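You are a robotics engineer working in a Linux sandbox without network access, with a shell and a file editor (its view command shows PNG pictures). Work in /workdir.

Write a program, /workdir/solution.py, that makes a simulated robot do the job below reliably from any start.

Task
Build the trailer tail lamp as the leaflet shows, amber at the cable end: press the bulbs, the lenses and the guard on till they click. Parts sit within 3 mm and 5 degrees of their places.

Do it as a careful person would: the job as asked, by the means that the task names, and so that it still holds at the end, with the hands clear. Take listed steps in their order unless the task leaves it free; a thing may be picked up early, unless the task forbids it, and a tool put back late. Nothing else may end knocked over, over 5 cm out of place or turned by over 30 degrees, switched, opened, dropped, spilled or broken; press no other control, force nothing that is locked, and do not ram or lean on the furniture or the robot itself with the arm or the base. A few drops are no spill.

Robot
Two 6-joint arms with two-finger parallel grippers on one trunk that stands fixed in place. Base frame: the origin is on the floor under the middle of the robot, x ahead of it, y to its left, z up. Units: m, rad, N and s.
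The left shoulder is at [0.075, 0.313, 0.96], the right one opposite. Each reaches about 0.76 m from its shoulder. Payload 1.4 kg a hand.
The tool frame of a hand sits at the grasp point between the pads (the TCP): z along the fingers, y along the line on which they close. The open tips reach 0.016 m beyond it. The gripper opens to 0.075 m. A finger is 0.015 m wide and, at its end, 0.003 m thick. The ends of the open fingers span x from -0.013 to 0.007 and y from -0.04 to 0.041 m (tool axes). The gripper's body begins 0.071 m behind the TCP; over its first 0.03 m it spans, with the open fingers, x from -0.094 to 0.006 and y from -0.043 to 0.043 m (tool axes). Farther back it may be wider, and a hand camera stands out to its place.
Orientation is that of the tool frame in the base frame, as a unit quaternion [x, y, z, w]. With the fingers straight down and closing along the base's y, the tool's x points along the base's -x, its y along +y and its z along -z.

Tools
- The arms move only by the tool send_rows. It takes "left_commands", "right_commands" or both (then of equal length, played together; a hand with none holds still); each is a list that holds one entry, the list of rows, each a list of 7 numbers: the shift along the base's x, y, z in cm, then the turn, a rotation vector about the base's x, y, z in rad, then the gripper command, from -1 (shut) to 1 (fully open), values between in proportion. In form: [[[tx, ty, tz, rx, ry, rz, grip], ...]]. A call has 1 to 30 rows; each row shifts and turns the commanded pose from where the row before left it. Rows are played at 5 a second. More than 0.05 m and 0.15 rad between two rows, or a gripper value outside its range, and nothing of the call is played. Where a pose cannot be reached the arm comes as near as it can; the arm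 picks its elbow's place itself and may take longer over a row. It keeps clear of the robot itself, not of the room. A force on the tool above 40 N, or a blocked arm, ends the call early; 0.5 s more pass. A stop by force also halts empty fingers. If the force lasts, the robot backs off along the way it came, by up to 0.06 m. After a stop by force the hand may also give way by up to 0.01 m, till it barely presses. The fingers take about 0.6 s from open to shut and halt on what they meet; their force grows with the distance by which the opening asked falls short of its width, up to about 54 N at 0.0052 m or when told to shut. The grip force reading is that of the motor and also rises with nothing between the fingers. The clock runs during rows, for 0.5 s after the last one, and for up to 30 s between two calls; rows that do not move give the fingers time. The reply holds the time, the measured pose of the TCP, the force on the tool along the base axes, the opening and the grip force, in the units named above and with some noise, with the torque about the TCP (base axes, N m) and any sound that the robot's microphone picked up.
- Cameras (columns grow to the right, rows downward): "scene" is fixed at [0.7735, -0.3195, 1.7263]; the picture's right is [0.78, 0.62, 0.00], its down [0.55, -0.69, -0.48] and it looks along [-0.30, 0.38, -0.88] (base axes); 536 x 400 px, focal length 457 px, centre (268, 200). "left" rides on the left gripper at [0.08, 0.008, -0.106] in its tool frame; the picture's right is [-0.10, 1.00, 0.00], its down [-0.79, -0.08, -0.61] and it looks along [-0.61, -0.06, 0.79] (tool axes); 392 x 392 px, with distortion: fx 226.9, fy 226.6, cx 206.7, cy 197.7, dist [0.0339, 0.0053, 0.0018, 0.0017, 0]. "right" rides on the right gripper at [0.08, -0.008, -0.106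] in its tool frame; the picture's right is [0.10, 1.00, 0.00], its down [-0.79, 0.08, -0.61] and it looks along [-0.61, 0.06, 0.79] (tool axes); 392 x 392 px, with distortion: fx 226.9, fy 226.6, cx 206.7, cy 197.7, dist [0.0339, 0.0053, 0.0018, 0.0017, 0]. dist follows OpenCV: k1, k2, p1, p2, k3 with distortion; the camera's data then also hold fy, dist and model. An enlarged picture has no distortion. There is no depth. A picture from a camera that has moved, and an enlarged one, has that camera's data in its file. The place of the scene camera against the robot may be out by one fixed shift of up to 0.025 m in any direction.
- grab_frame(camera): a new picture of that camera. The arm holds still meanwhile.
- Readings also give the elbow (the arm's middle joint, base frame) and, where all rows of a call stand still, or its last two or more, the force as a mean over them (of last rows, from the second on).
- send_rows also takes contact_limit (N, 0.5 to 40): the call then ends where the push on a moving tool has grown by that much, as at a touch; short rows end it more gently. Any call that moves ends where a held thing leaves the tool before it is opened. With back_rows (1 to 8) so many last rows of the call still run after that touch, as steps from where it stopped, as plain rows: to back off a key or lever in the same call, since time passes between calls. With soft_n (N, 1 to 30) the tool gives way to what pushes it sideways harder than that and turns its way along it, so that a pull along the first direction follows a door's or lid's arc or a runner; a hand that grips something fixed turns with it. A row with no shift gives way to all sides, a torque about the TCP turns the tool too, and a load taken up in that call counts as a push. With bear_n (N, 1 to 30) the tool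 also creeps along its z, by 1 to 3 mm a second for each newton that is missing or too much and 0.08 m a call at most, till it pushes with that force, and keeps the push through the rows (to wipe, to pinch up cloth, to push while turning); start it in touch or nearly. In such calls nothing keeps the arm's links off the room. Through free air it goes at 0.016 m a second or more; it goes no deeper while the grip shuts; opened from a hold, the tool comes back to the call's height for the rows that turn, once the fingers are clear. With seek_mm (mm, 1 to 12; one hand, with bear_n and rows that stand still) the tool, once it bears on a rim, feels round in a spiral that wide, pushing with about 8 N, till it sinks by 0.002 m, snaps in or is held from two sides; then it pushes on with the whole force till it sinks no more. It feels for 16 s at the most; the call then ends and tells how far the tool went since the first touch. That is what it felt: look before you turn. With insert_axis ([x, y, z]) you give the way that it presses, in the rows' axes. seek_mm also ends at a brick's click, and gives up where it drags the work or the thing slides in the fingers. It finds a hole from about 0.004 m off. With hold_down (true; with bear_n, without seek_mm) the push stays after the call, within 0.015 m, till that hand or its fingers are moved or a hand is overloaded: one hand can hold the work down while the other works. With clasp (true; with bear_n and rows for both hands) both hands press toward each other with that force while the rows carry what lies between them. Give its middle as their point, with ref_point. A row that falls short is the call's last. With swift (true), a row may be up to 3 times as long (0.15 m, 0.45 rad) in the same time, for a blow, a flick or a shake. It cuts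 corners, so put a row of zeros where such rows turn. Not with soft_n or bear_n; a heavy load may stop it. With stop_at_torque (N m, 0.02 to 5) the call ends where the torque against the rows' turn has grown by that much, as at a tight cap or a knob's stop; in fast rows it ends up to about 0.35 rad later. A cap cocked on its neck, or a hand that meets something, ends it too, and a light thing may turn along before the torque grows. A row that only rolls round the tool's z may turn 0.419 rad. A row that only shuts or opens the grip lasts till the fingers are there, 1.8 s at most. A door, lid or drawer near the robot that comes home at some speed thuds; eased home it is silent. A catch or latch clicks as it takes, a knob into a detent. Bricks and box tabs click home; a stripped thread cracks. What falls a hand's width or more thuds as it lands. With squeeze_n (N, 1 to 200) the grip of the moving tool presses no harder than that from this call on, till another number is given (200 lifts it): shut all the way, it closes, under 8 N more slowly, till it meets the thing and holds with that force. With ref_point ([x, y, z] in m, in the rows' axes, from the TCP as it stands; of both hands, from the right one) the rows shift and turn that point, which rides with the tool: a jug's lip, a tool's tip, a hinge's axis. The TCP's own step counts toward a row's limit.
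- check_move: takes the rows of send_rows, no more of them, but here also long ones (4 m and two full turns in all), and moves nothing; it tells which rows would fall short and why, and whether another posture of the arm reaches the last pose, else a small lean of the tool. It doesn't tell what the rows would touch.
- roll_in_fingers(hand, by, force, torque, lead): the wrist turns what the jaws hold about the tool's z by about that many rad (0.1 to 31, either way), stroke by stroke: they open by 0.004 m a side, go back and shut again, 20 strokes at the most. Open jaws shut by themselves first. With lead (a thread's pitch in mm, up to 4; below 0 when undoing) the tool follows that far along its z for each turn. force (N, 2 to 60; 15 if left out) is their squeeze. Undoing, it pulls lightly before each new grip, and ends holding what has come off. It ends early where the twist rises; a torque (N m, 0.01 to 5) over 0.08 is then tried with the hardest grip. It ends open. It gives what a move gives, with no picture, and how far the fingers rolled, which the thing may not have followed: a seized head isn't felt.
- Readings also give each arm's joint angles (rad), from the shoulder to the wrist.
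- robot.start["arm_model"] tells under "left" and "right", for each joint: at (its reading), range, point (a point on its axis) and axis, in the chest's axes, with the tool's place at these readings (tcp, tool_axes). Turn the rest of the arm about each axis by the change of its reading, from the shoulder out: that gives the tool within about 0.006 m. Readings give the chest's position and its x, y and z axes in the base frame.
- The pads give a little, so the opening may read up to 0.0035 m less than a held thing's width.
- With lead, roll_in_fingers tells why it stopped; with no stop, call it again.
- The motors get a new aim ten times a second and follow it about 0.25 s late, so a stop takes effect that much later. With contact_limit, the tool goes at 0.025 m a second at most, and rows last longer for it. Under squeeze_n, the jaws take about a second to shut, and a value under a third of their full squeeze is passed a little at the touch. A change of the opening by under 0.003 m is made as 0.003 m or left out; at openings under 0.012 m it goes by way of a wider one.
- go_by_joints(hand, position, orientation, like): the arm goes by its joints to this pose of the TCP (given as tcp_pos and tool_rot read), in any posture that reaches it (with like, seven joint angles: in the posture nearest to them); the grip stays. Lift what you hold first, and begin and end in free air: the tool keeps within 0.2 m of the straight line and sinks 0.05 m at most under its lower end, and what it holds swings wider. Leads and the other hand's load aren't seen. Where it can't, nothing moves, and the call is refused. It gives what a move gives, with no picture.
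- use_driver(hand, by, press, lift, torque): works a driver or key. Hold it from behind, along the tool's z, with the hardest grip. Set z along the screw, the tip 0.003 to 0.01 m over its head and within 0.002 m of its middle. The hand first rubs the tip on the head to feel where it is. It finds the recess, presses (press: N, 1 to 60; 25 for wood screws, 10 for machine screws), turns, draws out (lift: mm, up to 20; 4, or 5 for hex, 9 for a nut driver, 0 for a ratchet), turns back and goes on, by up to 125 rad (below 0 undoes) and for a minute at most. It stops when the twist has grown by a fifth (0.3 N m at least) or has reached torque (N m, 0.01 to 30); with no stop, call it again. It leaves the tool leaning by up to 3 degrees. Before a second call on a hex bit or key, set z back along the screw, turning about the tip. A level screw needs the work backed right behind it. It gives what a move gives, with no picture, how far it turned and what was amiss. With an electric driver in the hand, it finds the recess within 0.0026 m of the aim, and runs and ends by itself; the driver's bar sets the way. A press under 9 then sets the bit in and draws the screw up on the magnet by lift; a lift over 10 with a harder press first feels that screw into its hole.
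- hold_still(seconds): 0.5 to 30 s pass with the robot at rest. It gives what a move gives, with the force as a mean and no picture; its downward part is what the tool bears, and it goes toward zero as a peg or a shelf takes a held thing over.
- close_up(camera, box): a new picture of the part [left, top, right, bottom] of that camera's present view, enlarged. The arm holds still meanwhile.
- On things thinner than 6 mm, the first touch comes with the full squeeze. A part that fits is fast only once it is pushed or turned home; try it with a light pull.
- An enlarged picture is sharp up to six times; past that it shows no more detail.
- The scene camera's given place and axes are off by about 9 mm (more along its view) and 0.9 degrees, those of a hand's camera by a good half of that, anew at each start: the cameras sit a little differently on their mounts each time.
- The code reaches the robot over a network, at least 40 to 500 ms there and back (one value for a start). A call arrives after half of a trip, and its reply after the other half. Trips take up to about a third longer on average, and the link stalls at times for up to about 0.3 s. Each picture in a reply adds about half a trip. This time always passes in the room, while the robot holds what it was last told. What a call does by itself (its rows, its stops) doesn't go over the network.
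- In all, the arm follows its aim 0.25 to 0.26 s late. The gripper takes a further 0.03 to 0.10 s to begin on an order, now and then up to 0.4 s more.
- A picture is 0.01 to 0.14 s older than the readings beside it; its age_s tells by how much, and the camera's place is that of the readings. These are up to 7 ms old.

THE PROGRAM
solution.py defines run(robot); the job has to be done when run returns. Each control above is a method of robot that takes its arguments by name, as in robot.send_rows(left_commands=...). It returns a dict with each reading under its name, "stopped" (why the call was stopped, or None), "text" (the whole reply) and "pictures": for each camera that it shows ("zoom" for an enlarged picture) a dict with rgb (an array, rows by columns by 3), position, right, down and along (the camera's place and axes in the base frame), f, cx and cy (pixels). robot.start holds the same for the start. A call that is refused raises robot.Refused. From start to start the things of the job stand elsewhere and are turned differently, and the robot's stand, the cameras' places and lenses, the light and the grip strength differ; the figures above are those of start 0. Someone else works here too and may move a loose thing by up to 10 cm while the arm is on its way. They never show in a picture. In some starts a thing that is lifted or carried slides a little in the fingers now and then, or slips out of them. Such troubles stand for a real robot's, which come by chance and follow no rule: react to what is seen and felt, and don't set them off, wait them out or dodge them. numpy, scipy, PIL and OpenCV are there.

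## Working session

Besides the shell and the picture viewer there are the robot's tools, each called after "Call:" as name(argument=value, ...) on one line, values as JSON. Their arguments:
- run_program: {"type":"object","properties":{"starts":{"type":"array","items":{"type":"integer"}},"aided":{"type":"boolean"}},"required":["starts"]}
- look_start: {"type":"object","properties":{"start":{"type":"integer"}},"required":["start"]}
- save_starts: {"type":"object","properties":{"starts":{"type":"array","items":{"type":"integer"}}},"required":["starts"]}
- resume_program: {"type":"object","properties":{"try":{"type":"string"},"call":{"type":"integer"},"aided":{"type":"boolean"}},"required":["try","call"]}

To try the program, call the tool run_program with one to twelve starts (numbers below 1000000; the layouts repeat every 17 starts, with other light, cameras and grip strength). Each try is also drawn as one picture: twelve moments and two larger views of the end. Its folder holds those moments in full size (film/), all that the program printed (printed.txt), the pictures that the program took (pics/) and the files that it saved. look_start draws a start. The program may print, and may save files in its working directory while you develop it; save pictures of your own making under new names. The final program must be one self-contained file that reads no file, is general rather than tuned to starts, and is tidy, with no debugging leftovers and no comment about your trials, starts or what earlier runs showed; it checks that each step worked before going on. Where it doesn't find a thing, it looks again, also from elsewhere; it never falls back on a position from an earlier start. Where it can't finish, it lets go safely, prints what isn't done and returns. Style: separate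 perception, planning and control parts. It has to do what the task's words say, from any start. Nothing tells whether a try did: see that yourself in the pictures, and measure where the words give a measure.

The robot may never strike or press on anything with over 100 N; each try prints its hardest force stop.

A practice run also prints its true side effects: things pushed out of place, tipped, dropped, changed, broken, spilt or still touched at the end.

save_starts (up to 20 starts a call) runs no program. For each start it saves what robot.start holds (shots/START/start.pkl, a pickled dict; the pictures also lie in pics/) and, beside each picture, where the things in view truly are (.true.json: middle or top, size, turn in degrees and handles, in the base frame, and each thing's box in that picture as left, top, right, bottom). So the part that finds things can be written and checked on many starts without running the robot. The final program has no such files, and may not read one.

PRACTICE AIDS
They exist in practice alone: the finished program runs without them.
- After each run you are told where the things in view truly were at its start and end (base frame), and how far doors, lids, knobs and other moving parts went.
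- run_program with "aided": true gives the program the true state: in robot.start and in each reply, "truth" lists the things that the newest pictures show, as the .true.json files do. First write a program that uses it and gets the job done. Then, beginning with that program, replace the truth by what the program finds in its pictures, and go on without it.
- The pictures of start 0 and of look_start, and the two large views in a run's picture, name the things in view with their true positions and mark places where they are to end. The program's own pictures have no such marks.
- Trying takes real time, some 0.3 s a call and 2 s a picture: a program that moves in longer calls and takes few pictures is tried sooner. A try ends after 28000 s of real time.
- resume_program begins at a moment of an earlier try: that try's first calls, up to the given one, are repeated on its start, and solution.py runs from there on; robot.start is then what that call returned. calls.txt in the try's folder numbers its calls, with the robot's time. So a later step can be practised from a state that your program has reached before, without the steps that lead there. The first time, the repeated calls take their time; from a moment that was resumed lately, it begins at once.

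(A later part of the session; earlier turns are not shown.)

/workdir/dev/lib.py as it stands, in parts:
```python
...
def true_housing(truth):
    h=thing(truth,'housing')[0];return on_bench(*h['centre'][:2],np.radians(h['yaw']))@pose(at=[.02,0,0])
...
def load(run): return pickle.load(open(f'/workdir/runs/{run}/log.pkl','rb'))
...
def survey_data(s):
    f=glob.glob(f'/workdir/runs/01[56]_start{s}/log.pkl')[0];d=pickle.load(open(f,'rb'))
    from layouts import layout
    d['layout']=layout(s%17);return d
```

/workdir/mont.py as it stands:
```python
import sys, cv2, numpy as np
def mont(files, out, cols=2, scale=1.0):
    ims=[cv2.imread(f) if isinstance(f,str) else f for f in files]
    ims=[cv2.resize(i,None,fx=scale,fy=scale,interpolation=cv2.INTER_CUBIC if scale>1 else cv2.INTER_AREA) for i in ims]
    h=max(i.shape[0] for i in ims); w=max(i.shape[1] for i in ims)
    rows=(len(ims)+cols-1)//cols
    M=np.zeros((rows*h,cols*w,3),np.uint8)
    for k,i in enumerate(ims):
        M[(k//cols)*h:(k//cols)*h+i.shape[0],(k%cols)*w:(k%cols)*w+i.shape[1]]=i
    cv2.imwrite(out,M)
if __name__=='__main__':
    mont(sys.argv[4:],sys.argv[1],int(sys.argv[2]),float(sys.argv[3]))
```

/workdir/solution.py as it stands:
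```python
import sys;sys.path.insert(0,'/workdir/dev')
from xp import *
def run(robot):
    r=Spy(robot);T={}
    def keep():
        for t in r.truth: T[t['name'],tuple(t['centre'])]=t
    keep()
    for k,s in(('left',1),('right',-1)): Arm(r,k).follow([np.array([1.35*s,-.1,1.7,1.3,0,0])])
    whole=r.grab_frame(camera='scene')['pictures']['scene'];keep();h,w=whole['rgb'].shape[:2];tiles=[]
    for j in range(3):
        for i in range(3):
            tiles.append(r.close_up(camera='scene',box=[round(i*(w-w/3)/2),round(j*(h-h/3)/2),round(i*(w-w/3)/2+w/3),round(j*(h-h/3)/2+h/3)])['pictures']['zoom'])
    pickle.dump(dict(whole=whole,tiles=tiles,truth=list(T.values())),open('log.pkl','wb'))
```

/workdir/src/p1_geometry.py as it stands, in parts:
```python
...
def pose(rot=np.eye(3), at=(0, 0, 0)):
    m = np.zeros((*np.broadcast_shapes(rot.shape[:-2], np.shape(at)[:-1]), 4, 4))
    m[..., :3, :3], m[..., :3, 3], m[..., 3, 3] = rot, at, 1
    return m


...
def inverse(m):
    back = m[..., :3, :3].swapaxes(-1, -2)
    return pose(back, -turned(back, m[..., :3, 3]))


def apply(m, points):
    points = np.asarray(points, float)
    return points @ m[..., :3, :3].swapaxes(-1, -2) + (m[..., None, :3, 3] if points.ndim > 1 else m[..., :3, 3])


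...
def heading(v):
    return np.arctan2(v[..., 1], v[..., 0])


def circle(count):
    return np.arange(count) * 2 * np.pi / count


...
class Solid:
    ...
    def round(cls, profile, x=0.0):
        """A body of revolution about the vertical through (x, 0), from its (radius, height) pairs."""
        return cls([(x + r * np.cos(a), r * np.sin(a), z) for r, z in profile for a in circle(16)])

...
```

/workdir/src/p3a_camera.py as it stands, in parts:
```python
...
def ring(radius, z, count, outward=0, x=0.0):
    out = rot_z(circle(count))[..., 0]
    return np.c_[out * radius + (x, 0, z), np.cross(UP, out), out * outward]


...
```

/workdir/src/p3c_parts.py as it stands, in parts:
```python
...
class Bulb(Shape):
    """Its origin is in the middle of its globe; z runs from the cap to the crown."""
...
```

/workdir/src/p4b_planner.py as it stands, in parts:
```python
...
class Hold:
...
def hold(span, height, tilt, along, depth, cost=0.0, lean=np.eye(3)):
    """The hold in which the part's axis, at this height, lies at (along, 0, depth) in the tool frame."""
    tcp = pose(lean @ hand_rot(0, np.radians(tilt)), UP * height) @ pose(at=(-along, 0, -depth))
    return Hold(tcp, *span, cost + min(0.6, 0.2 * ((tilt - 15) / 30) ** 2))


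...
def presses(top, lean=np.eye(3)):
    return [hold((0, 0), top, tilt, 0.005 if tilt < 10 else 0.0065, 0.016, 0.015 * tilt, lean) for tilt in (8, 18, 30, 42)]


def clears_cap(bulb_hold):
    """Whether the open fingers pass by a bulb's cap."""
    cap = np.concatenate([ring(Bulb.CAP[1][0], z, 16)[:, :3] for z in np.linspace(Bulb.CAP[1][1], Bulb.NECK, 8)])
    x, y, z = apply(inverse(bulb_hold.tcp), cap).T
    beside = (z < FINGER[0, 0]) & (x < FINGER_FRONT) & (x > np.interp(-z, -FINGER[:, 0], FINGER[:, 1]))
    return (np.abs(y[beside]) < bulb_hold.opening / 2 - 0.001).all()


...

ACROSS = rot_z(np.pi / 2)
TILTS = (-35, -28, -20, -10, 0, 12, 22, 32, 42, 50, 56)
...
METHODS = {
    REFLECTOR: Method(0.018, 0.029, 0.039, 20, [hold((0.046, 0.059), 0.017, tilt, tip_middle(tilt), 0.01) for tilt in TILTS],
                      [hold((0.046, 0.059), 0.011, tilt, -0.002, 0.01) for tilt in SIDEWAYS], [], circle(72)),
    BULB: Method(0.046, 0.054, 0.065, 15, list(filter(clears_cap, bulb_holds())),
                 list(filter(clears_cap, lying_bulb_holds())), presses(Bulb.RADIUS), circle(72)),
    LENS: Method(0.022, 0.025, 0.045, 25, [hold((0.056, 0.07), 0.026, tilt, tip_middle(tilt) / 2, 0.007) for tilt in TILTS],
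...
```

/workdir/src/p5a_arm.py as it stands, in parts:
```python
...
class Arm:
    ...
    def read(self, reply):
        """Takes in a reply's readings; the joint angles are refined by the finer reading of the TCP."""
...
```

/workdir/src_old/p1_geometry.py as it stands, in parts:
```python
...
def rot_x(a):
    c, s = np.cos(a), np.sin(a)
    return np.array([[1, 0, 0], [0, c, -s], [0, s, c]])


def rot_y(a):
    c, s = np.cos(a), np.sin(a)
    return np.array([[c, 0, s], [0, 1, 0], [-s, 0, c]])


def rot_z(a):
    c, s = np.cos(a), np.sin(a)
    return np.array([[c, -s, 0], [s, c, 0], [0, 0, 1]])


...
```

```bash
cd /workdir; ls runs; awk '/^class Lab/{f=1} f' runs/014_start8/solution.py | sed -n '42,200p'; head -c 6000 runs/014_start8/printed.txt
```

```text
002_start0
003_start0
004_start0
004_start1
004_start9
005_start9
006_start9
007_start1
008_start1
009_start9
010_start9
011_start8
012_start8
013_start8
014_start8
015_start17
015_start18
015_start19
015_start20
015_start21
015_start22
015_start23
015_start24
015_start25
016_start26
016_start27
016_start28
016_start29
016_start30
016_start31
016_start32
016_start33
   sight 0.85 507 [0.4 1.1 3.6]   sight 0.80 371 [0.1 1.6 1.3]   sight 0.90 389 [-1.3  4.2  1. ]   sight 0.84 462 [ 1.8  0.1 -0.7]   sight 0.81 374 [ 1.3 -0.7  0.4]   sight 0.85 428 [-0.3 -0.1 -0.5]   sight 0.83 414 [-1.7 -0.7  0.2]   sight 0.74 256 [-0.2 -1.   0.1]   sight 0.82 429 [-1.  -0.4  0.4]   sight 0.83 502 [-0.5 -1.  -0. ]
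 [ -0.1   1.6  14.9 -59.7 -21.1  19.4   6.7   3.7   2.5 -10.3  -1.5  -0.6   1.1 -18.7  -5.4   1.   -1.9   3.6  -1.5   7.1   5.4]
   pre 0.9108846920096089 0.8188976377952756 [ 0.8 -0.4  1.7]
   arrive [ 3.9 -0.1  9.5] [-0.1  0.  -0.2]
   relaxed [-0.2  0.1 -0.4]
closed tcp [480.4  54.9 772.7] w 55.2 F [-1.09  0.7   0.76] g 21.3 stop None
   held 0.9230769230769231 [  0.4  -1.1   2.1 -15.2 -26.9   0. ] sd [0.1 0.1 0.3 4.8 5.2 1. ]
   housing 0.7156488549618321 [ 0.1  0.3  0.7  4.7 -1.7 -0.1]
   held 0.7916666666666666 [-0.5  0.3 -0.2  4.8 10.2  0. ] sd [0.2 0.1 0.3 4.4 4.6 1. ]
   arrive [-2.4 -1.4 -2.7] [-0.4 -1.2  0.1] [-0.2 -0.2 -0.1]
   hover (array([-34.,   0.,  59.]), 1) housing moved [0. 0. 0.]
     down [-0.2 -0.2 12.5] [ 0.7 -1.1  2.5] 55.2
     down [-0.5 -0.2  9.8] [ 0.4 -0.6  1.9] 55.2
     down [-0.1 -0.2  6.2] [-1.7 -0.1  1.2] 55.2
     down [-0.2 -0.2  3.2] [ 0.3 -0.1  1.8] 55.2
     down [ 0.5 -0.3  2.5] [-0.7  0.2  3.6] 55.2
     down [ 0.4 -0.2  2.2] [-1.4  0.2  6. ] 55.2
     down [ 0.6 -0.2  2.1] [-3.  -1.1  9.1] 55.2
   down (array([-34.,   1.,  46.]), 1) housing moved [0. 0. 0.]
   after (array([-34.,   0.,  46.]), 0) housing moved [0. 0. 0.]
   arrive [ 1.  -0.1  0.8]
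     poke [0.3 0.2 3.5] [-1.6 -1.   2.6]
     poke [ 0.4  0.2 -0.6] [ 0.1 -1.7  4.1]
     poke [ 0.3  0.3 -1. ] [ 0.2 -1.3  6.8]
     poke [ 0.4  0.3 -1.1] [ 1.3 -0.2  8.9]
     poke [ 0.6  0.3 -1.2] [ 1.   0.  10.4]
     poke [ 0.6  0.3 -1.4] [ 0.7 -0.4 12.9]
     poke [ 0.9  0.3 -1.5] [-0.1 -0.8 15.4]
      TEXT 70 ['heard: snap'] ["left joints allow a turn about the tool's z of", 'heard']
     poke [ 0.7  0.2 -2.3] [-2.1  0.7 18.3]
   poked (array([-34.,   0.,  45.]), 0) housing moved [0. 0. 0.]
   pre 0.853138373731184 0.8666666666666667 [1.2 0.8 1.5]
   arrive [-0.1 -0.5  1. ]
   relaxed [-0.2 -0.5  1. ]
closed tcp [494.  269.4 809.3] w 5.6 F [-6.03 -0.04  0.07] g 34.0 stop None
   held 0.8633540372670807 [-0.5  0.4 -1.7  5.1 -0.4  9.2] sd [0.1 0.3 0.2 4.  2.5 1.7]
   housing 0.6563517915309446 [-0.5  0.7 -0.2  4.8 -0.1  1.8]
   held 0.8404907975460123 [-0.2 -0.3 -0.2 -1.1  4.6 -0.6] sd [0.1 0.3 0.2 3.5 2.1 1.4]
   arrive [ 1.   3.7 -1.7] [ 0.3 -0.2 -0.4]
   hover (array([ 0.,  1., 66.]), 0) housing moved [0. 0. 0.]
     down [ 0.6 -0.1 13.4] [0.6 0.2 0.2] 5.6
     down [ 0.2 -0.2 10.7] [ 0.5  0.5 -0.2] 5.6
     down [-0.2 -0.1  7.2] [0.3 0.2 0.5] 5.6
     down [-0.  -0.1  4.5] [0.6 0.  1.1] 5.6
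     down [ 0.  -0.1  1.5] [0.  0.7 0.9] 5.6
     down [ 0.1 -0.1  0.5] [0.4 0.8 1.5] 5.6
     down [-0.1 -0.1 -0. ] [2.1 0.1 3.6] 5.6
     down [-0.2 -0.  -0.3] [1.9 1.1 5.4] 5.6
     down [-0.2 -0.  -0.3] [ 1.5 -0.3  7. ] 5.6
     down [-0.2 -0.  -0.5] [2.2 0.9 7.7] 5.6
     down [-0.3 -0.  -0.8] [ 1.8 -0.4 10.4] 5.6
     down [-0.2 -0.  -0.8] [ 2.7 -0.4 12. ] 5.6
   down (array([ 0.,  0., 50.]), 0) housing moved [0. 0. 0.]
   after (array([ 0.,  0., 50.]), 0) housing moved [0. 0. 0.]
   arrive [0.3 0.8 3.3] [ 1.  -0.4  0.4] [-0.9  0.4 -1.2]
     poke [0.  0.1 3.4] [ 0.1 -0.1  2.3]
     poke [-1.   0.5 -2. ] [-1.4  0.5  2.1]
     poke [-0.7  0.2 -2.9] [0.6 0.4 4.9]
     poke [-0.5  0.1 -3.1] [ 0.5 -0.9  8.9]
     poke [-0.3 -0.2 -3.4] [ 2.9 -0.7 10.9]
     poke [ 0.   0.3 -3.4] [-0.1 -0.9 13.2]
     poke [ 0.3  0.7 -3.4] [-0.2 -0.7 15.7]
     poke [ 0.1  0.6 -3.7] [-0.8 -1.  17.9]
      TEXT 128 ['heard: snap'] ["left joints allow a turn about the tool's z of", 'heard']
     poke [-0.1  0.9 -4.9] [-1.2 -1.  21.5]
   poked (array([ 0.,  0., 49.]), 0) housing moved [0. 0. 0.]
```

```bash
cd /workdir; tail -60 solution.py; grep -h "TEXT" runs/*/printed.txt | sed 's/TEXT [0-9]*/TEXT/' | sed 's/[-0-9.]\+/N/g' | sort | uniq -c | sort -rn | head -40 | cut -c1-420
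```

```text
import sys;sys.path.insert(0,'/workdir/dev')
from xp import *
def run(robot):
    r=Spy(robot);T={}
    def keep():
        for t in r.truth: T[t['name'],tuple(t['centre'])]=t
    keep()
    for k,s in(('left',1),('right',-1)): Arm(r,k).follow([np.array([1.35*s,-.1,1.7,1.3,0,0])])
    whole=r.grab_frame(camera='scene')['pictures']['scene'];keep();h,w=whole['rgb'].shape[:2];tiles=[]
    for j in range(3):
        for i in range(3):
            tiles.append(r.close_up(camera='scene',box=[round(i*(w-w/3)/2),round(j*(h-h/3)/2),round(i*(w-w/3)/2+w/3),round(j*(h-h/3)/2+h/3)])['pictures']['zoom'])
    pickle.dump(dict(whole=whole,tiles=tiles,truth=list(T.values())),open('log.pkl','wb'))
      4       TEXT ['right hand out of reach, approached as far as the arm can: row N (row N: joint N at its end (N is at the shoulder); short by N m and N rad)'] ['right hand out of reach, approached as far as the arm can', "right joints allow a turn about the tool's z of"]
      4       TEXT ['heard: snap'] ["left joints allow a turn about the tool's z of", 'heard']
      4       TEXT ["right hand out of reach, approached as far as the arm can: row N (row N: the arm would meet the robot's body; short by N m and N rad)"] ['right hand out of reach, approached as far as the arm can', "right joints allow a turn about the tool's z of"]
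      2       TEXT["right joints allow a turn about the tool's z of: [N, N]"]
      1    sight N N [N  N N]   sight N N [ N  N N]   sight N N [ N N N]   sight N N [N  N  N]   sight N N [ N N N ]   sight N N [ N   N N]   sight N N [N  N  N]   sight N N [N  N N]      TEXT ['right hand out of reach, approached as far as the arm can: row N (row N: the arm would meet the other arm; short by N m and N rad)', 'the right forearm leant on something, up to N N'] ['right hand out of reach, approached as 
      1    sight N N [N  N  N]      TEXT ['right hand out of reach, approached as far as the arm can: row N (row N: the arm would meet the other arm; short by N m and N rad)'] ['right hand out of reach, approached as far as the arm can', "right joints allow a turn about the tool's z of"]
      1       TEXT["right joints allow a turn about the tool's z of: [N, N]", 'the right tool went since the first touch: [N, N, N]']
      1       TEXT ['stopped in row N (right hand): the held thing left the tool; the commanded pose is now the measured one'] ["right joints allow a turn about the tool's z of", 'stopped in row N (right hand)']
```

```bash
cd /workdir; cat runs/014_start8/solution.py | head -120; ls runs/014_start8 runs/014_start8/pics | head -30; cat start0/pics/000_left.json | head -40; sed -n 1,12p runs/014_start8/calls.txt | cut -c1-300
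```

```text
import sys;sys.path.insert(0,'/workdir/dev')
from xp import *
def up(L,a,z=.9):
    while z>a.tcp[2,3] and joint_room(a.model.joints(shifted(a.tcp,UP*(z-a.tcp[2,3]))))<.03: z-=.01
    if z>a.tcp[2,3]: L.go(a,shifted(a.tcp,UP*(z-a.tcp[2,3])))
def rel(L,name,p,note):
    t=L.near(name,p);h=thing(L.r.truth,'housing');H=true_housing(L.r.truth) if h else L.H
    print('  ',note,t and (mm(apply(inverse(H),t['centre'])),t['tilt']),'housing moved',mm(untwist(inverse(L.H0)@H))[[0,1,5]])
def grab(L,a,m,B,S,width,squeeze,tag):
    up(L,a);L.go(a,shifted(m,UP*.06));a.jaws(width)
    v=L.snap(a,tag+'_pre',B[:3,3],.2 if isinstance(S,Guard) else .05);m0,me=slide_outline(v,S,B,.012);F=fit_outline([v],S,m0,[.005]*3+[.005,.005,.05 if isinstance(S,Guard) else .001],(.003,.002,.001,.0007),prior=B)
    print('   pre',me,F.support,mm(F.pose[:3,3]-B[:3,3]));m=shifted(m,F.pose[:3,3]-B[:3,3]);B=shifted(B,F.pose[:3,3]-B[:3,3])
    L.line(a,shifted(m,UP*.02));L.arrive(a,m,tol=.001,tries=3,relax=.004);L.snap(a,tag+'_at',B[:3,3],.04);a.jaws(0,squeeze);L.show(a,'closed')
    G=inverse(m)@B
    L.line(a,shifted(m,UP*.03),.005);L.line(a,shifted(m,UP*.07));return held(L,a,G,S,tag)
def held(L,a,G,S,tag):
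    v=L.snap(a,tag+'_held',(a.tcp@G)[:3,3],.2 if isinstance(S,Guard) else .04)
    F=fit_outline([v],S,slide_outline(v,S,a.tcp@G,.008)[0],[.003]*3+[.05,.05,.05 if isinstance(S,Guard) else .001],(.003,.002,.001,.0007),prior=a.tcp@G);G2=inverse(a.tcp)@F.pose
    print('   held',F.support,mm(untwist(inverse(G)@G2)),'sd',mm(np.sqrt(np.diag(F.covariance))));return G2
def resight(L,a,tag):
    v=L.snap(a,tag);held_solids=[]
    F=fit_outline([v],Housing(),L.H,[.004]*3+[.02]*3,(.004,.003,.002,.001,.001));print('   housing',F.support,mm(untwist(inverse(L.H)@F.pose)));return F.pose
def down(L,a,m,n,tag,name,seat,limit=24):
    for k in range(n):
        a.send([shifted(a.command,-UP*.003)]);print('     down',mm(a.tcp[:3,3]-m[:3,3]),a.force,mm(a.width))
        if a.force[2]>limit: break
    L.snap(a,tag+'_down',seat,.05);rel(L,name,seat,'down');L.peek(tag+'_s',seat)
def poke(L,a,P,R,tag,name):
    up(L,a,.88);a.jaws(0);m=pose(R,P-R@[0,0,.016]);L.go(a,shifted(m,UP*.04));L.arrive(a,shifted(m,UP*.008),tol=.001,tries=3)
    for k in range(14):
        a.send([shifted(a.command,-UP*.005)]);print('     poke',mm(a.tcp[:3,3]-m[:3,3]),a.force)
        if a.force[2]>33 or 'heard' in L.r.last: break
    L.snap(a,tag+'_poke');L.peek(tag+'_s',P);L.line(a,shifted(m,UP*.06),.008);L.snap(a,tag+'_afterz',P,.06);rel(L,name,P,'poked')
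def put(L,a,G,S,seatH,R,hover,n,tag,name,limit,opening):
    seat=apply(L.H,seatH);m=pose(R,seat-R@G[:3,3]);up(L,a,.9);L.go(a,shifted(m,UP*.09));L.line(a,shifted(m,UP*.04))
    H=resight(L,a,tag+'_hover');G=held(L,a,G,S,tag+'h');seat=apply(H,seatH);R=turn_between(R@G[:3,2],H[:3,2])@R
    if isinstance(S,Guard):
        d=heading((R@G[:3,:3])[:,0])-heading(H[:3,0]);d=(d+np.pi/2)%np.pi-np.pi/2;R=rot_z(-d)@R
    m=pose(R,seat-R@G[:3,3])
    L.arrive(a,shifted(m,UP*hover));L.snap(a,tag+'_hoverz',seat,.05);rel(L,name,seat,'hover');L.peek(tag+'_s',seat)
    down(L,a,m,n,tag,name,seat,limit)
    a.send([forward(a.side,a.q+L.lag[a.side])]);a.jaws(a.width+opening);L.line(a,shifted(a.tcp,UP*.06),.006);L.snap(a,tag+'_afterz',seat,.05);rel(L,name,seat,'after')
def run(robot):
  L=Lab(robot);a=L.arms['left'];L.H0=L.H
  try:
    L.arms['right'].follow([np.array([-1.2,0,1.6,1.3,0,0])]);L.calibrate(a);H=L.H
    near=lambda n,p:min(thing(L.t0,n),key=lambda t:flat_distance(t['centre'],p))
    c=near('red lens',(.483,.053))['centre'];B=on_bench(*c[:2]);R=hand_rot(L.out(a,c),.35)
    G=grab(L,a,pose(R,B[:3,3]+UP*.026-R[:,2]*.007),B,Lens(),.075,25,'l');put(L,a,G,Lens(),[-.034,0,.022],hand_rot(0,.35),.015,9,'l','lens',6,.012)
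    poke(L,a,apply(H,[-.034,0,.068]),hand_rot(0,0),'l','lens')
    t=thing(L.t0,'guard')[0];B=on_bench(*t['centre'][:2],np.radians(t['yaw']));R=hand_rot(np.radians(t['yaw']-90),0);m=pose(R,apply(B,[0,0,.057])-R@[0,0,.009])
    G=grab(L,a,m,B,Guard(),.03,40,'g');put(L,a,G,Guard(),[0,0,.02],hand_rot(heading(H[:3,0])+np.pi/2,0),.016,12,'g','guard',12,.02)
    poke(L,a,apply(H,[0,0,.082]),hand_rot(-1.3,0),'g','guard')
  finally: L.save()
runs/014_start8:
calls.txt
film
film.png
log.pkl
pics
printed.txt
solution.py

runs/014_start8/pics:
000_left.json
000_left.png
000_right.json
000_right.png
000_scene.json
000_scene.png
007_left.json
007_left.png
009_left.json
009_left.png
012_left.json
012_left.png
014_left.json
014_left.png
017_left.json
017_left.png
019_left.json
019_left.png
022_left.json
022_left.png
{"position": [0.1531, 0.4989, 1.1227], "right": [0.0958, 0.9954, 0.0084], "down": [0.7879, -0.0811, 0.6104], "along": [0.6083, -0.0519, -0.7919], "f": 226.9, "cx": 206.7, "cy": 197.7, "fy": 226.6, "dist": [0.0339, 0.0053, 0.0018, 0.0017, 0], "model": "radial", "age_s": 0.037}1 6.7 s send_rows
2 8.2 s send_rows
3 9.4 s send_rows
4 12.3 s send_rows
5 12.7 s grab_frame
6 15.9 s send_rows
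7 16.2 s grab_frame
8 19.7 s send_rows
9 20.0 s grab_frame
10 23.9 s send_rows
11 24.3 s grab_frame
12 26.8 s send_rows
```

```bash
cd /workdir; export OMP_NUM_THREADS=1; (cd dev; timeout 200 python3 t24.py 29 .18 .16 left; timeout 200 python3 t24.py 32 .18 .06 left right; timeout 100 python3 t23.py 25)
```

```text
bulb [0.1799 0.1568 0.752 ] [-0.5891  0.7852  0.1908]
in block [[ 0.9729 -0.1306  0.1908]
 [ 0.2124 -0.0215  0.012 ]] in housing [[-0.9791  0.0705  0.1908]
 [-0.2091 -0.1127  0.012 ]]
left 152 w30 tilt-19 az-57 room 665.7 rroom 421.7 ends -5.4 body 10.7 trunk -3.4 mtrunk -3.8 rtrunk 12.4 arm 30.7 swerve -1.0
left 154 w30 tilt-9 az-68 room 533.3 rroom 288.1 ends -7.3 body 3.4 trunk -0.8 mtrunk -6.3 rtrunk 13.5 arm 3.2 swerve -0.4
left 226 w30 tilt-10 az-53 room 778.1 rroom 511.5 ends -7.7 body -1.0 trunk -2.6 mtrunk -4.0 rtrunk 12.2 arm 31.4 swerve -0.1
left 226 w30 tilt-10 az-53 room 791.2 rroom 555.5 ends -6.6 body 5.2 trunk -5.7 mtrunk -3.1 rtrunk 11.7 arm 43.5 swerve -0.6
left 154 w30 tilt-10 az-68 room 585.1 rroom 337.8 ends -6.6 body 9.4 trunk -2.4 mtrunk -6.1 rtrunk 12.7 arm 15.4 swerve -1.0
bulb [0.1837 0.0578 0.752 ] [ 0.049  -0.9804  0.1908]
in block [[-0.7228  0.6641  0.1908]
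 [ 0.1943  0.0435  0.012 ]] in housing [[-0.6159  0.7643  0.1908]
 [ 0.1539  0.1439  0.012 ]]
left 102 w48 tilt-20 az5 room 838.9 rroom 597.8 ends -0.7 body 1.7 trunk 1.9 mtrunk 2.7 rtrunk 18.1 arm 59.2 swerve 5.1
left 176 w48 tilt-15 az4 room 889.7 rroom 650.8 ends -0.8 body 10.6 trunk 4.1 mtrunk 7.4 rtrunk 24.7 arm 70.8 swerve 5.3
left 176 w48 tilt-10 az5 room 837.1 rroom 719.6 ends 0.4 body 20.0 trunk -1.1 mtrunk 5.0 rtrunk 24.7 arm 89.9 swerve 5.1
left 150 w48 tilt-20 az3 room 830.0 rroom 591.1 ends -1.9 body 0.9 trunk 2.8 mtrunk 3.4 rtrunk 18.5 arm 57.9 swerve 5.5
left 176 w48 tilt-20 az3 room 815.2 rroom 577.8 ends -1.9 body 0.9 trunk 8.7 mtrunk 9.7 rtrunk 24.9 arm 57.6 swerve 5.5
right 102 w48 tilt-20 az5 room 517.3 rroom 303.2 ends -0.7 body 1.7 trunk 1.9 mtrunk 2.7 rtrunk 18.1 arm 60.4 swerve 5.1
right 176 w48 tilt-15 az4 room 595.9 rroom 387.2 ends -0.8 body 10.6 trunk 4.1 mtrunk 7.4 rtrunk 24.7 arm 72.2 swerve 5.3
right 176 w48 tilt-10 az5 room 657.1 rroom 455.2 ends 0.4 body 20.0 trunk -1.1 mtrunk 5.0 rtrunk 24.7 arm 82.9 swerve 5.1
right 150 w48 tilt-20 az3 room 548.0 rroom 334.4 ends -1.9 body 0.9 trunk 2.8 mtrunk 3.4 rtrunk 18.5 arm 60.3 swerve 5.5
right 176 w48 tilt-20 az3 room 531.1 rroom 315.7 ends -1.9 body 0.9 trunk 8.7 mtrunk 9.7 rtrunk 24.9 arm 60.1 swerve 5.5
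8 |R l0.0(t12) l0.0(t12) l0.0(t12) l1.0(t-19) |B |L l0.1(t0) l1.1(t32) r0.7(t50) r0.7(t50) |G l0.0(t9) 2s
```

```bash
cd /workdir; export OMP_NUM_THREADS=1; python3 - <<'E'
s=open('src/p4b_planner.py').read()
a=s.index('def clears_cap');b=s.index('ACROSS = rot_z')
new='''def around_cap(globe_hold, slack):
    """A hold on a bulb's globe, widened and centred so that the fingers also pass by its cap."""
    cap = np.concatenate([ring(np.interp(z, *np.transpose(Bulb.CAP)[::-1]), z, 16)[:, :3]
                          for z in np.linspace(Bulb.FOOT, Bulb.NECK, 12)])
    x, y, z = apply(inverse(globe_hold.tcp), cap).T
    beside = (z < FINGER[0, 0]) & (x < FINGER_FRONT) & (x > np.interp(-z, -FINGER[:, 0], FINGER[:, 1]))
    low, high = y[beside].min(initial=-Bulb.RADIUS), y[beside].max(initial=Bulb.RADIUS)
    return Hold(globe_hold.tcp @ pose(at=(0, (low + high) / 2, 0)), high - low, high - low + slack,
                globe_hold.cost + min(1.5, 150 * (high - low - 2 * Bulb.RADIUS)))


def bulb_holds():
    """Holds on the globe. The steep ones take a lying bulb at one lean of the hand and stand it up at the other."""
    holds = [hold((0.024, 0.034), 0, tilt, -0.004 if tilt > 0 else 0, 0.011, 0.03 * abs(skew), rot_x(np.radians(skew)))
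             for tilt in (-35, -31, -27, -12, 0, 15, 30, 45, 50, 55, 62) for skew in (-22, -11, 0, 11, 22)]
    return [each for each in holds if around_cap(each, 0).width < 0.028]


def lying_bulb_holds():
    """Holds for a bulb that lies in a tight place: askew or from end to end, at the pads' edge, with little slack."""
    for tilt, along in itertools.product((-30, -20, -10, 5, 25, 45), (-0.008, -0.003, 0.003)):
        sine, cosine = np.sin(np.radians(tilt)), np.cos(np.radians(tilt))
        depth = FINGER[0, 0] - (0.0085 - max((FINGER_FRONT - along) * sine, (FINGER[0, 1] - along) * sine)) / cosine
        for azimuth, (slack, price) in itertools.product(circle(32), ((0.01, 0), (0.006, 0.8))) if depth < 0.0135 else ():
            cost = price + 0.5 * (along != -0.003) + 1.7 * abs(np.sin(azimuth))
            yield around_cap(hold((0, 0), 0, tilt, along, depth, cost, rot_y(Bulb.LEAN) @ rot_z(azimuth)), slack)


'''
s=s[:a]+new+s[b:]
s=s.replace('''list(filter(clears_cap, bulb_holds())),
                 list(filter(clears_cap, lying_bulb_holds())), presses(Bulb.RADIUS), circle(72)),''','''bulb_holds(), list(lying_bulb_holds()), presses(Bulb.RADIUS), circle(72)),''')
open('src/p4b_planner.py','w').write(s)
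E
cd dev; python3 -c "
from lib import *
print(len(METHODS[BULB].holds),len(METHODS[BULB].spare_holds))"; (timeout 500 python3 t23.py 17 18 19 20 21 22 23 24 25 > /tmp/a.txt &  timeout 500 python3 t23.py 26 27 28 29 30 31 32 33 > /tmp/b.txt; wait); cat /tmp/a.txt /tmp/b.txt
```

```text
55 896
0 |R l0.0(t12) l0.0(t12) l0.0(t12) l0.2(t42) |B l0.6(t-33) l4.1(t3)relay l0.3(t-28) l4.3(t-10)relay l0.3(t-28) l6.4(t-9)relay l0.3(t-28) |L r0.7(t50) r1.2(t42) r6.1(t59)relay l0.1(t0) r7.1(t59)relay r1.2(t42) |G l0.0(t20) 14s
1 |R r0.0(t12) r0.1(t32) r0.1(t32) r0.2(t42) |B r4.2(t-19)relay r0.3(t-28) r4.7(t-10)relay r0.3(t-28) r5.3(t-20)relay r0.3(t-28) r6.2(t1)relay r0.3(t-28) |L r0.1(t0) r0.1(t0) r0.1(t0) r0.3(t0) |G r0.0(t9) 13s
2 |R l0.0(t12) l0.0(t12) l0.0(t22) l3.5(t-19)relay l0.1(t32) |B r0.4(t-23) r0.9(t-23) l3.9(t-19)relay l0.3(t-28) r5.3(t25)relay r0.3(t-28) |L r0.7(t50) r1.1(t32) l8.7(t61)relay l0.4(t22) r13.4(t63)relay r0.4(t22) |G l1.4(t-9) 12s
3 |R r0.0(t12) r0.0(t22) r0.2(t42) r0.5(t32) |B |L r0.1(t0) r0.1(t0) r1.6(t42) r1.2(t50) |G r0.0(t9) 2s
4 |R r0.0(t12) r0.0(t22) r0.2(t42) r0.2(t42) |B |L r0.1(t0) r0.1(t0) r0.1(t0) r1.1(t32) |G r0.0(t9) 2s
5 |R r0.0(t12) r0.0(t12) r0.1(t32) r0.2(t42) |B r0.7(t-28) r3.5(t4)relay r0.3(t-28) r4.2(t3)relay r0.3(t-28) r5.2(t5)relay r0.3(t-28) |L r0.1(t0) r0.1(t0) r0.1(t0) r1.1(t32) |G r0.0(t20) 9s
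6 |R r0.0(t12) r0.0(t12) r0.0(t22) r0.1(t32) |B |L r0.1(t0) r0.1(t0) r0.5(t32) r1.2(t42) |G r0.0(t20) 2s
7 |R r0.0(t12) r0.0(t22) r0.3(t50) r1.5(t-27) |B |L r0.1(t0) r0.4(t22) r1.1(t32) r1.2(t42) |G r0.0(t9) 2s
8 |R l0.0(t12) l0.0(t12) l0.0(t12) l1.0(t-19) |B |L l0.1(t0) l1.1(t32) r0.7(t50) r0.7(t50) |G l0.0(t9) 2s
9 |R l0.0(t12) l0.0(t12) l0.0(t12) l0.0(t22) |B |L r0.6(t42) r0.7(t50) r0.2(t0) r1.1(t32) |G l0.0(t20) 3s
10 |R r0.0(t12) r0.0(t12) r0.0(t22) r0.1(t32) |B |L r0.1(t0) r0.1(t0) r0.3(t0) r0.7(t50) |G r0.0(t9) 2s
11 |R r0.0(t12) r0.0(t12) r0.0(t22) r0.2(t42) |B |L r0.1(t0) r0.1(t0) r0.1(t0) r0.5(t22) |G r0.0(t9) 2s
12 |R l0.0(t12) l0.0(t12) l0.0(t12) l0.1(t32) |B l0.9(t47) l6.8(t20)relay l0.4(t-23) l8.2(t-20)relay l0.3(t-28) |L r0.4(t22) r0.4(t22) r0.7(t50) r6.2(t59)relay r0.2(t0) |G l0.0(t9) 9s
13 |R l0.1(t32) r0.1(t32) l0.3(t50) l3.6(t50)relay r0.1(t32) |B r0.5(t47) l0.8(t-23) r6.3(t4)relay r0.4(t-23) |L r0.1(t0) r0.1(t0) r0.1(t0) r1.2(t42) |G r3.1(t40)relay r0.0(t9) 5s
14 |R l0.0(t12) l0.0(t12) l0.0(t12) l1.0(t-35) |B l0.8(t-23) r0.7(t47) l2.4(t-23) |L r0.5(t32) r0.6(t42) r1.7(t50) l8.3(t59)relay l0.5(t32) |G l0.0(t20) 4s
15 |R l0.0(t12) l0.0(t12) l0.0(t22) l0.3(t-19) |B r1.5(t-23) l3.5(t-10)relay l0.3(t-28) l6.0(t45)relay l0.3(t-28) l8.3(t-20)relay l0.4(t-23) |L r0.4(t22) r0.5(t32) r0.6(t42) r1.3(t50) |G l0.0(t20) 11s
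16 |R l0.0(t12) l0.0(t12) l0.3(t-19) r0.8(t-9) |B l4.0(t4)relay l0.3(t-28) r4.0(t24)relay r0.3(t-28) l4.8(t-9)relay l0.3(t-28) r7.3(t-19)relay r0.3(t-28) |L r0.5(t32) r0.6(t42) r1.3(t50) r1.4(t50) |G l0.0(t9) 12s
```

```bash
cd /workdir; export OMP_NUM_THREADS=1; cd dev; python3 - <<'E'
from lib import *
for s in range(17,34):
    d=survey_data(s);H=true_housing(d['layout'])
    seen=pickle.load(open(f'/tmp/world{s}.pkl','rb'))
    print(s%17,np.round(d['whole']['position'],2),[(n,np.round((inverse(H)@m)[:2,3],3),round(np.degrees(heading((inverse(H)@m)[:3,0])))) for n,m,c in seen if n in('leaflet','block')])
e=load('014_start8')[0];print(e.keys(),e['pic'].keys())
print([(t['rgb'].shape,t['f'],t['cx'],t['cy']) for t in d['tiles'][:2]])
E
cd ..; for r in 011_start8 012_start8 013_start8; do echo == $r; grep -v "sight" runs/$r/printed.txt | cut -c1-150 | head -70; done
```

```text
0 [ 0.62 -0.51  1.6 ] [('leaflet', array([0.077, 0.258]), 15), ('block', array([ 0.001, -0.104]), -178)]
1 [0.03 0.45 1.58] [('leaflet', array([0.069, 0.256]), -6), ('block', array([-0.002, -0.115]), -180)]
2 [ 0.92 -0.65  1.42] [('leaflet', array([0.014, 0.258]), -1), ('block', array([-0.007, -0.136]), 174)]
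3 [-0.02 -0.94  1.49] []
4 [-0.27 -0.83  1.8 ] []
5 [ 0.31 -1.02  1.39] [('leaflet', array([0.077, 0.283]), 6), ('block', array([ 0.001, -0.115]), 180)]
6 [-0.05 -1.59  1.82] [('leaflet', array([-0.039,  0.245]), 5)]
7 [-0.07 -0.8   1.55] []
8 [0.1  0.93 1.43] [('leaflet', array([-0.068,  0.286]), 1)]
9 [-0.19  1.25  1.8 ] [('leaflet', array([-0.606,  0.004]), 94)]
10 [ 0.09 -1.05  1.39] [('leaflet', array([-0.083,  0.271]), -8)]
11 [-0.22 -1.19  1.59] []
12 [ 0.79 -0.66  1.5 ] [('leaflet', array([-0.091,  0.266]), 4), ('block', array([ 0.004, -0.121]), -176)]
13 [0.35 0.1  1.81] [('leaflet', array([-0.025,  0.269]), -4), ('block', array([-0.001, -0.136]), -178)]
14 [ 0.68 -1.04  2.15] [('block', array([ 0.014, -0.125]), -176)]
15 [ 0.76 -0.71  1.52] [('leaflet', array([-0.161, -0.179]), 176), ('block', array([-0.045,  0.13 ]), -9)]
16 [ 0.7  -0.69  1.44] [('leaflet', array([-0.018,  0.272]), 7), ('block', array([ 0.044, -0.104]), -177)]
dict_keys(['cam', 'tag', 'pic', 'q', 'width', 'x', 'mount', 'truth', 'H', 'call']) dict_keys(['position', 'right', 'down', 'along', 'f', 'cx', 'cy', 'fy', 'dist', 'model', 'age_s', 'rgb'])
[((400, 536, 3), 1287.7, 802.5, 598.9), ((400, 536, 3), 1293.3, 268.0, 601.5)]
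== 011_start8
 [ -0.1   4.3  18.1 -63.4 -18.4  20.7   5.9   3.1  -1.  -10.3  -2.   -0.1   2.6 -21.   -4.4   1.1  -1.6   3.3  -1.    8.    6.1]
   arrive [ 5.  -1.   7.9] [ 0.8 -1.5  0.9] [-1.3 -1.3 -2.4]
   relaxed [-1.5 -1.4 -2.4]
closed tcp [457.3 505.  765.2] w 45.0 F [-0.64 -0.94  0.34] g 16.1 stop None
   held 0.0990990990990991 [ -2.   -0.6   0.8   2.2 -11.1  -0. ] sd [ 0.8  0.6  0.9 25.2 20.2  1. ]
Traceback (most recent call last):
  File "solution.py", line 44, in run
    G=grab(L,a,pose(R,B[:3,3]+UP*.027),B,Reflector(),.065,20,'r');put(L,a,G,Reflector(),[-.102,0,.018],hand_rot(0,0),.018,3,'r','reflector',6,.008)
                                                                  ~~~^^^^^^^^^^^^^^^^^^^^^^^^^^^^^^^^^^^^^^^^^^^^^^^^^^^^^^^^^^^^^^^^^^^^^^^^^^^^^^
  File "solution.py", line 30, in put
    seat=apply(L.H,seatH);m=pose(R,seat-R@G[:3,3]);up(L,a,.9);L.go(a,shifted(m,UP*.09));L.line(a,shifted(m,UP*.04))
                                                   ~~^^^^^^^^
  File "solution.py", line 3, in up
    def up(L,a,z=.9): L.go(a,shifted(a.tcp,UP*max(0,z-a.tcp[2,3])))
                      ~~~~^^^^^^^^^^^^^^^^^^^^^^^^^^^^^^^^^^^^^^^^^
  File "/workdir/dev/xp.py", line 31, in go
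    q=a.model.joints(m);assert joint_room(q)>0,(q,m);a.follow([q],speed)
                               ^^^^^^^^^^^^^^^
AssertionError: (None, array([[-0.8882, -0.4582, -0.0338,  0.4546],
       [-0.4579,  0.8888, -0.0182,  0.5051],
       [ 0.0384, -0.0007, -0.9993,  0.9   ],
       [ 0.    ,  0.    ,  0.    ,  1.    ]]))
== 012_start8
 [ -0.1   2.5  19.4 -63.9 -20.7  20.9   6.1   2.9  -0.1 -10.1  -2.1   0.9   1.4 -19.4  -4.5   1.1  -2.1   3.9  -1.1   7.1   5.4]
   pre 0.8164112357525898 0.9172932330827067 [2.1 1.9 2.9]
   arrive [ 3.9 -1.6  9.7] [ 0.1 -0.2 -0.5]
   relaxed [-0.3 -0.3 -0.4]
closed tcp [460.7 507.8 769.4] w 44.9 F [-2.76 -1.69  0.63] g 16.7 stop None
   held 0.9545454545454546 [  0.5  -0.4   0.4   9.5 -17.1   0. ] sd [0.2 0.1 0.3 5.1 4.5 1. ]
   housing 0.7299270072992701 [-0.1  0.1  0.2 -4.  -0.2  0.7]
   held 0.9636363636363636 [-0.1 -0.1  0.1 -1.1  2.5 -0. ] sd [0.2 0.1 0.2 4.3 3.9 1. ]
   arrive [ 0.6  4.  -0.1] [ 0.1  1.8 -1.2] [0.3 0.5 0.4] [ 0.3 -0.2  0.4]
   hover (array([-102.,    0.,   46.]), 1) housing moved [0. 0. 0.]
     down [-0.3 -0.3 15.7] [-1.8  1.   2.3] 44.9
     down [-0.2 -0.2 12.6] [0.2 0.4 2.7] 44.9
     down [-0.5 -0.3  9. ] [2.7 0.9 1.5] 44.9
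   down (array([-102.,    0.,   36.]), 1) housing moved [0. 0. 0.]
   after (array([-102.,    0.,   29.]), 0) housing moved [0. 0. 0.]
   pre 0.887526553446837 0.49514563106796117 [-1.3 -4.4 -9.4]
   arrive [-1.8  0.6  0.6] [-0.4 -0.3 -0.3]
   relaxed [-0.6 -0.1 -0.2]
closed tcp [262.5 188.1 771.5] w 23.2 F [0.88 0.   0.29] g 14.4 stop None
   held 0.6867469879518072 [ -1.    1.1   5.9  40.  -93.3  -0. ] sd [0.1 0.4 0.5 7.8 6.6 1. ]
   housing 0.8197115384615384 [ 0.7  0.4  0.2 -1.7 -0.8 -1.9]
   held 0.7954545454545454 [  0.2   1.4   1.4 -27.3  -6.1   0. ] sd [0.1 0.3 0.4 7.1 5.1 1. ]
   arrive [ 1.5 -2.4 -1.3] [ 0.8 -0.1 -0.9] [0.2 0.5 0.1]
   hover (array([-102.,   -1.,   58.]), 1) housing moved [0. 0. 0.]
     down [-1.1  0.8 12.3] [ 0.7 -0.7  1.8] 23.2
     down [-0.9  0.9  8.9] [-2.  -0.5  2.2] 23.2
     down [-0.6  1.1  6.2] [-0.3 -0.5  1.9] 23.2
     down [0.6 0.9 5. ] [-2.2 -1.   2.7] 23.2
     down [0.7 0.7 2.3] [1.3 0.  2.9] 23.2
     down [0.8 0.7 1.9] [0.3 0.  2.3] 23.2
     down [0.6 0.7 1.4] [-2.7 -1.3  4.9] 23.2
     down [0.6 0.7 1.3] [-1.7 -1.6  7.1] 23.2
     down [0.6 0.7 1.3] [-2.9 -0.6  8.8] 23.2
     down [0.6 0.7 1.2] [-3.1 -1.6 10.1] 23.2
     down [0.6 0.7 1.1] [-1.8 -0.8 12.3] 23.2
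     down [0.7 0.7 0.8] [-3.8 -0.4 13.8] 23.2
     down [0.7 0.8 0.7] [-4.2 -1.5 15.8] 23.2
     down [0.7 0.8 0.6] [-5.6 -0.9 18.4] 23.2
   down (array([-102.,   -1.,   43.]), 2) housing moved [0. 0. 0.]
   after (array([-102.,    0.,   39.]), 0) housing moved [0. 0. 0.]
   arrive [-0.   2.   1.1] [-0.2  1.1 -0.1] [-0.3 -0.1 -0.9]
     poke [-0.4 -0.3  3. ] [-0.2  0.2  2.9]
     poke [-0.  -0.3 -1.7] [-3.9 -0.6  2.6]
     poke [-0.1 -0.3 -1.9] [0.4 0.5 5.5]
     poke [-0.  -0.3 -1.9] [0.9 0.8 8.3]
     poke [ 0.2 -0.3 -2.1] [-0.5  0.3  9.7]
     poke [ 0.3 -0.3 -2.3] [-1.2  1.1 13.2]
     poke [ 0.3 -0.8 -2.6] [ 1.1  1.1 16.6]
      TEXT 112 ['heard: snap'] ["left joints allow a turn about the tool's z of", 'heard']
     poke [-0.  -0.7 -3.7] [ 0.5 -0.1 18.6]
     poke [-0.2 -0.5 -4. ] [-0.2  0.5 21.9]
     poke [-0.2 -0.5 -4.1] [-2.   0.4 23.8]
     poke [-0.  -0.5 -4.1] [-2.9  0.1 27. ]
     poke [-0.3 -0.5 -5. ] [-2.4 -0.2 27.9]
     poke [-1.3 -0.6 -7.1] [-1.8  0.2 31.5]
   poked (array([-102.,    0.,   38.]), 0) housing moved [0. 0. 0.]
   pre 0.7887128754313851 0.7475728155339806 [-0.6  0.4  0.8]
   arrive [-0.7  1.9 -0.7] [ 0.3 -0.3  0.2]
   relaxed [-0.7  0.2  0.3]
closed tcp [263.7 248.6 782.1] w 23.2 F [ 2.14 -0.25 -0.9 ] g 15.2 stop None
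   held 0.9759036144578314 [ -0.5  -0.1   0.5  -3.7 -23.7   0. ] sd [0.1 0.3 0.4 6.1 5.  1. ]
   housing 0.7605633802816901 [ 0.2  0.6 -0.  -1.1 -2.5  0.1]
   held 0.963855421686747 [-0.1  0.2  0.1 -1.4 -5.3  0. ] sd [0.1 0.3 0.4 6.3 4.9 1. ]
   arrive [ 0.4 -4.3  0.7] [0.9 0.8 0.2] [-0.5  1.  -0.1] [0.1 0.9 0.3] [1.3 0.8 0.7] [-0.1  0.9 -0.3]
   hover (array([-35.,   1.,  53.]), 1) housing moved [0. 0. 0.]
     down [-0.8  1.  11.6] [-0.2  0.4  2.4] 23.2
     down [-0.3  1.   8.8] [ 0.  -0.1  2. ] 23.2
     down [-0.2  1.   7. ] [1.1 0.8 2.4] 23.2
     down [-0.4  1.   2.9] [1.9 0.1 1.8] 23.2
     down [-0.5  0.9  0.9] [0.4 0.3 3. ] 23.2
== 013_start8
 [ -0.    1.1  16.2 -61.  -19.5  23.4   4.    3.8   3.7 -10.6  -2.6  -0.5   1.7 -18.6  -1.8   0.7  -1.8   3.9  -0.2   7.5   5.8]
   pre 0.907478749291107 0.796875 [ 1.4 -0.2  2.2]
   arrive [ 3.2 -0.4  8.7] [ 0.5  0.3 -0.2]
   relaxed [ 0.6  0.4 -0.2]
closed tcp [482.4  54.8 774.1] w 55.2 F [-0.9   0.79  0.9 ] g 20.8 stop None
   held 0.9104477611940298 [  0.   -1.2   1.7 -12.6 -23.1   0. ] sd [0.1 0.1 0.3 4.9 5.2 1. ]
   housing 0.7082228116710876 [ 0.5 -0.5  0.3  4.2  1.3 -1.4]
   held 0.8309859154929577 [-0.5  0.3 -0.1  0.9  7.5 -0. ] sd [0.2 0.1 0.3 4.4 5.  1. ]
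   arrive [-0.9 -0.8 -1.6] [-0.3 -0.6 -0.9] [-0.4  0.1 -0.6]
   hover (array([-102.,    0.,   59.]), 1) housing moved [0. 0. 0.]
     down [-0.2  0.1 12.1] [0.3 0.5 2.7] 55.2
     down [-0.4  0.   9.1] [1.5 0.  1.7] 55.2
     down [-0.2  0.   5.8] [-0.2  0.8 -0.3] 55.2
     down [0.7 0.1 3.3] [0.2 0.7 2. ] 55.2
     down [1.2 0.1 1.7] [-2.6  0.6  5.6] 55.2
     down [1.1 0.2 1.7] [-1.1  0.6  4.8] 55.2
     down [1.1 0.2 1.5] [-1.6  0.9  9.9] 55.2
   down (array([-102.,    1.,   45.]), 0) housing moved [0. 0. 0.]
   after (array([-102.,    1.,   45.]), 0) housing moved [0. 0. 0.]
   arrive [1.  1.7 1.1] [-0.3  0.2 -0.5]
     poke [-0.1  0.1  3. ] [ 1.4 -0.1  1.3]
     poke [ 0.  -0.  -1.5] [0.5 0.  3.4]
     poke [ 0.  -0.  -1.7] [0.2 1.8 4.4]
     poke [ 0.  -0.  -1.8] [0.8 0.7 7.6]
     poke [ 0.1 -0.  -1.9] [-1.4  0.5  9.7]
     poke [ 0.2 -0.1 -1.9] [-1.5  0.2 12.4]
     poke [ 0.2 -0.1 -1.9] [-1.7  1.5 15.5]
     poke [ 0.1 -0.  -2. ] [-1.1  0.5 18.4]
     poke [ 0. -0. -2.] [ 0.  -0.4 22. ]
     poke [ 0.  -0.  -2.2] [-1.6  0.9 24.9]
     poke [ 0.1  0.  -2.7] [-1.1  0.4 27.1]
     poke [-1.  -0.1 -4.6] [-0.5  0.  29.6]
     poke [-1.7 -0.1 -6. ] [-2.2 -0.2 30.7]
     poke [-1.7 -0.  -6.1] [-3.5  0.1 32.6]
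   poked (array([-102.,    1.,   45.]), 0) housing moved [0. 0. 0.]
   pre 0.8792952609206812 0.8360655737704918 [1.5 1.1 1.9]
   arrive [0.5 0.  2.5]
   relaxed [0.4 0.1 2.5]
closed tcp [492.9 270.1 809.2] w 5.6 F [-7.91  0.64  0.38] g 33.4 stop None
   held 0.8260869565217391 [-1.2  0.2 -0.8  8.4  3.7  8.4] sd [0.1 0.3 0.2 4.  2.5 1.8]
   housing 0.6584564860426929 [ 0.5  0.8  0.2  1.7 -2.6  0.9]
   held 0.8757763975155279 [ 0.  -0.4 -0.3 -1.4 -0.3  2.1] sd [0.1 0.3 0.2 4.1 2.3 1.6]
   arrive [ 0.1  0.9 -2.6] [-1.7  0.3 -2.2] [-0.4 -0.1 -1.1]
   hover (array([ 0.,  0., 66.]), 0) housing moved [0. 0. 0.]
     down [ 0.6 -0.4 14.2] [-3.3  0.7  0.1] 5.6
     down [ 0.8 -0.4 11.9] [-1.6  0.7  1.1] 5.6
     down [ 0.8 -0.5  8.1] [-0.5  1.1  0.2] 5.6
     down [-0.2 -0.3  5.8] [0.3 0.5 0.4] 5.6
     down [-0.4 -0.2  3.4] [-0.3 -0.5  0.5] 5.6
     down [-1.  -0.1  0.7] [-0.1 -0.4  0.6] 5.6
     down [-0.7 -0.1  0.1] [0.4 1.3 1.5] 5.6
     down [-0.7 -0.2 -0.1] [1.1 1.  3.3] 5.6
     down [-0.6 -0.2 -0.2] [ 2.3 -0.4  6.1] 5.6
     down [-0.7 -0.2 -0.5] [ 1.6 -0.4  8.4] 5.6
     down [-0.7 -0.2 -0.5] [ 2.2 -0.1  7.7] 5.6
     down [-0.6 -0.2 -0.6] [ 2.1 -0.3 10.4] 5.6
   down (array([ 0.,  0., 50.]), 0) housing moved [0. 0. 0.]
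   after (array([ 0.,  0., 50.]), 0) housing moved [0. 0. 0.]
   arrive [ 0.5 -2.6  3.6] [-0.6 -1.  -0.1] [ 0.5 -0.3  1.2]
     poke [ 0.5 -0.4  3.6] [ 0.3 -0.5  2.2]
     poke [ 0.8 -0.1 -0.8] [ 0.2 -0.6  1.9]
     poke [ 0.7 -0.1 -2.4] [ 0.5 -0.1  5.2]
     poke [ 0.8 -0.1 -3.3] [1.1 0.1 5.7]
     poke [ 0.9 -0.  -3.4] [ 0.  -0.6  8.1]
     poke [ 0.9  0.  -3.6] [ 0.2 -1.5 10.9]
     poke [ 0.9 -0.  -3.8] [ 0.1 -0.8 14.1]
     poke [ 0.9 -0.  -4. ] [ 1.7 -0.3 16.6]
     poke [ 1.   0.  -4.2] [ 2.1 -1.  20.6]
     poke [ 1.   0.  -4.3] [ 1.  -0.2 22.3]
     poke [ 1.   0.2 -4.4] [ 1.1 -0.1 24.9]
```

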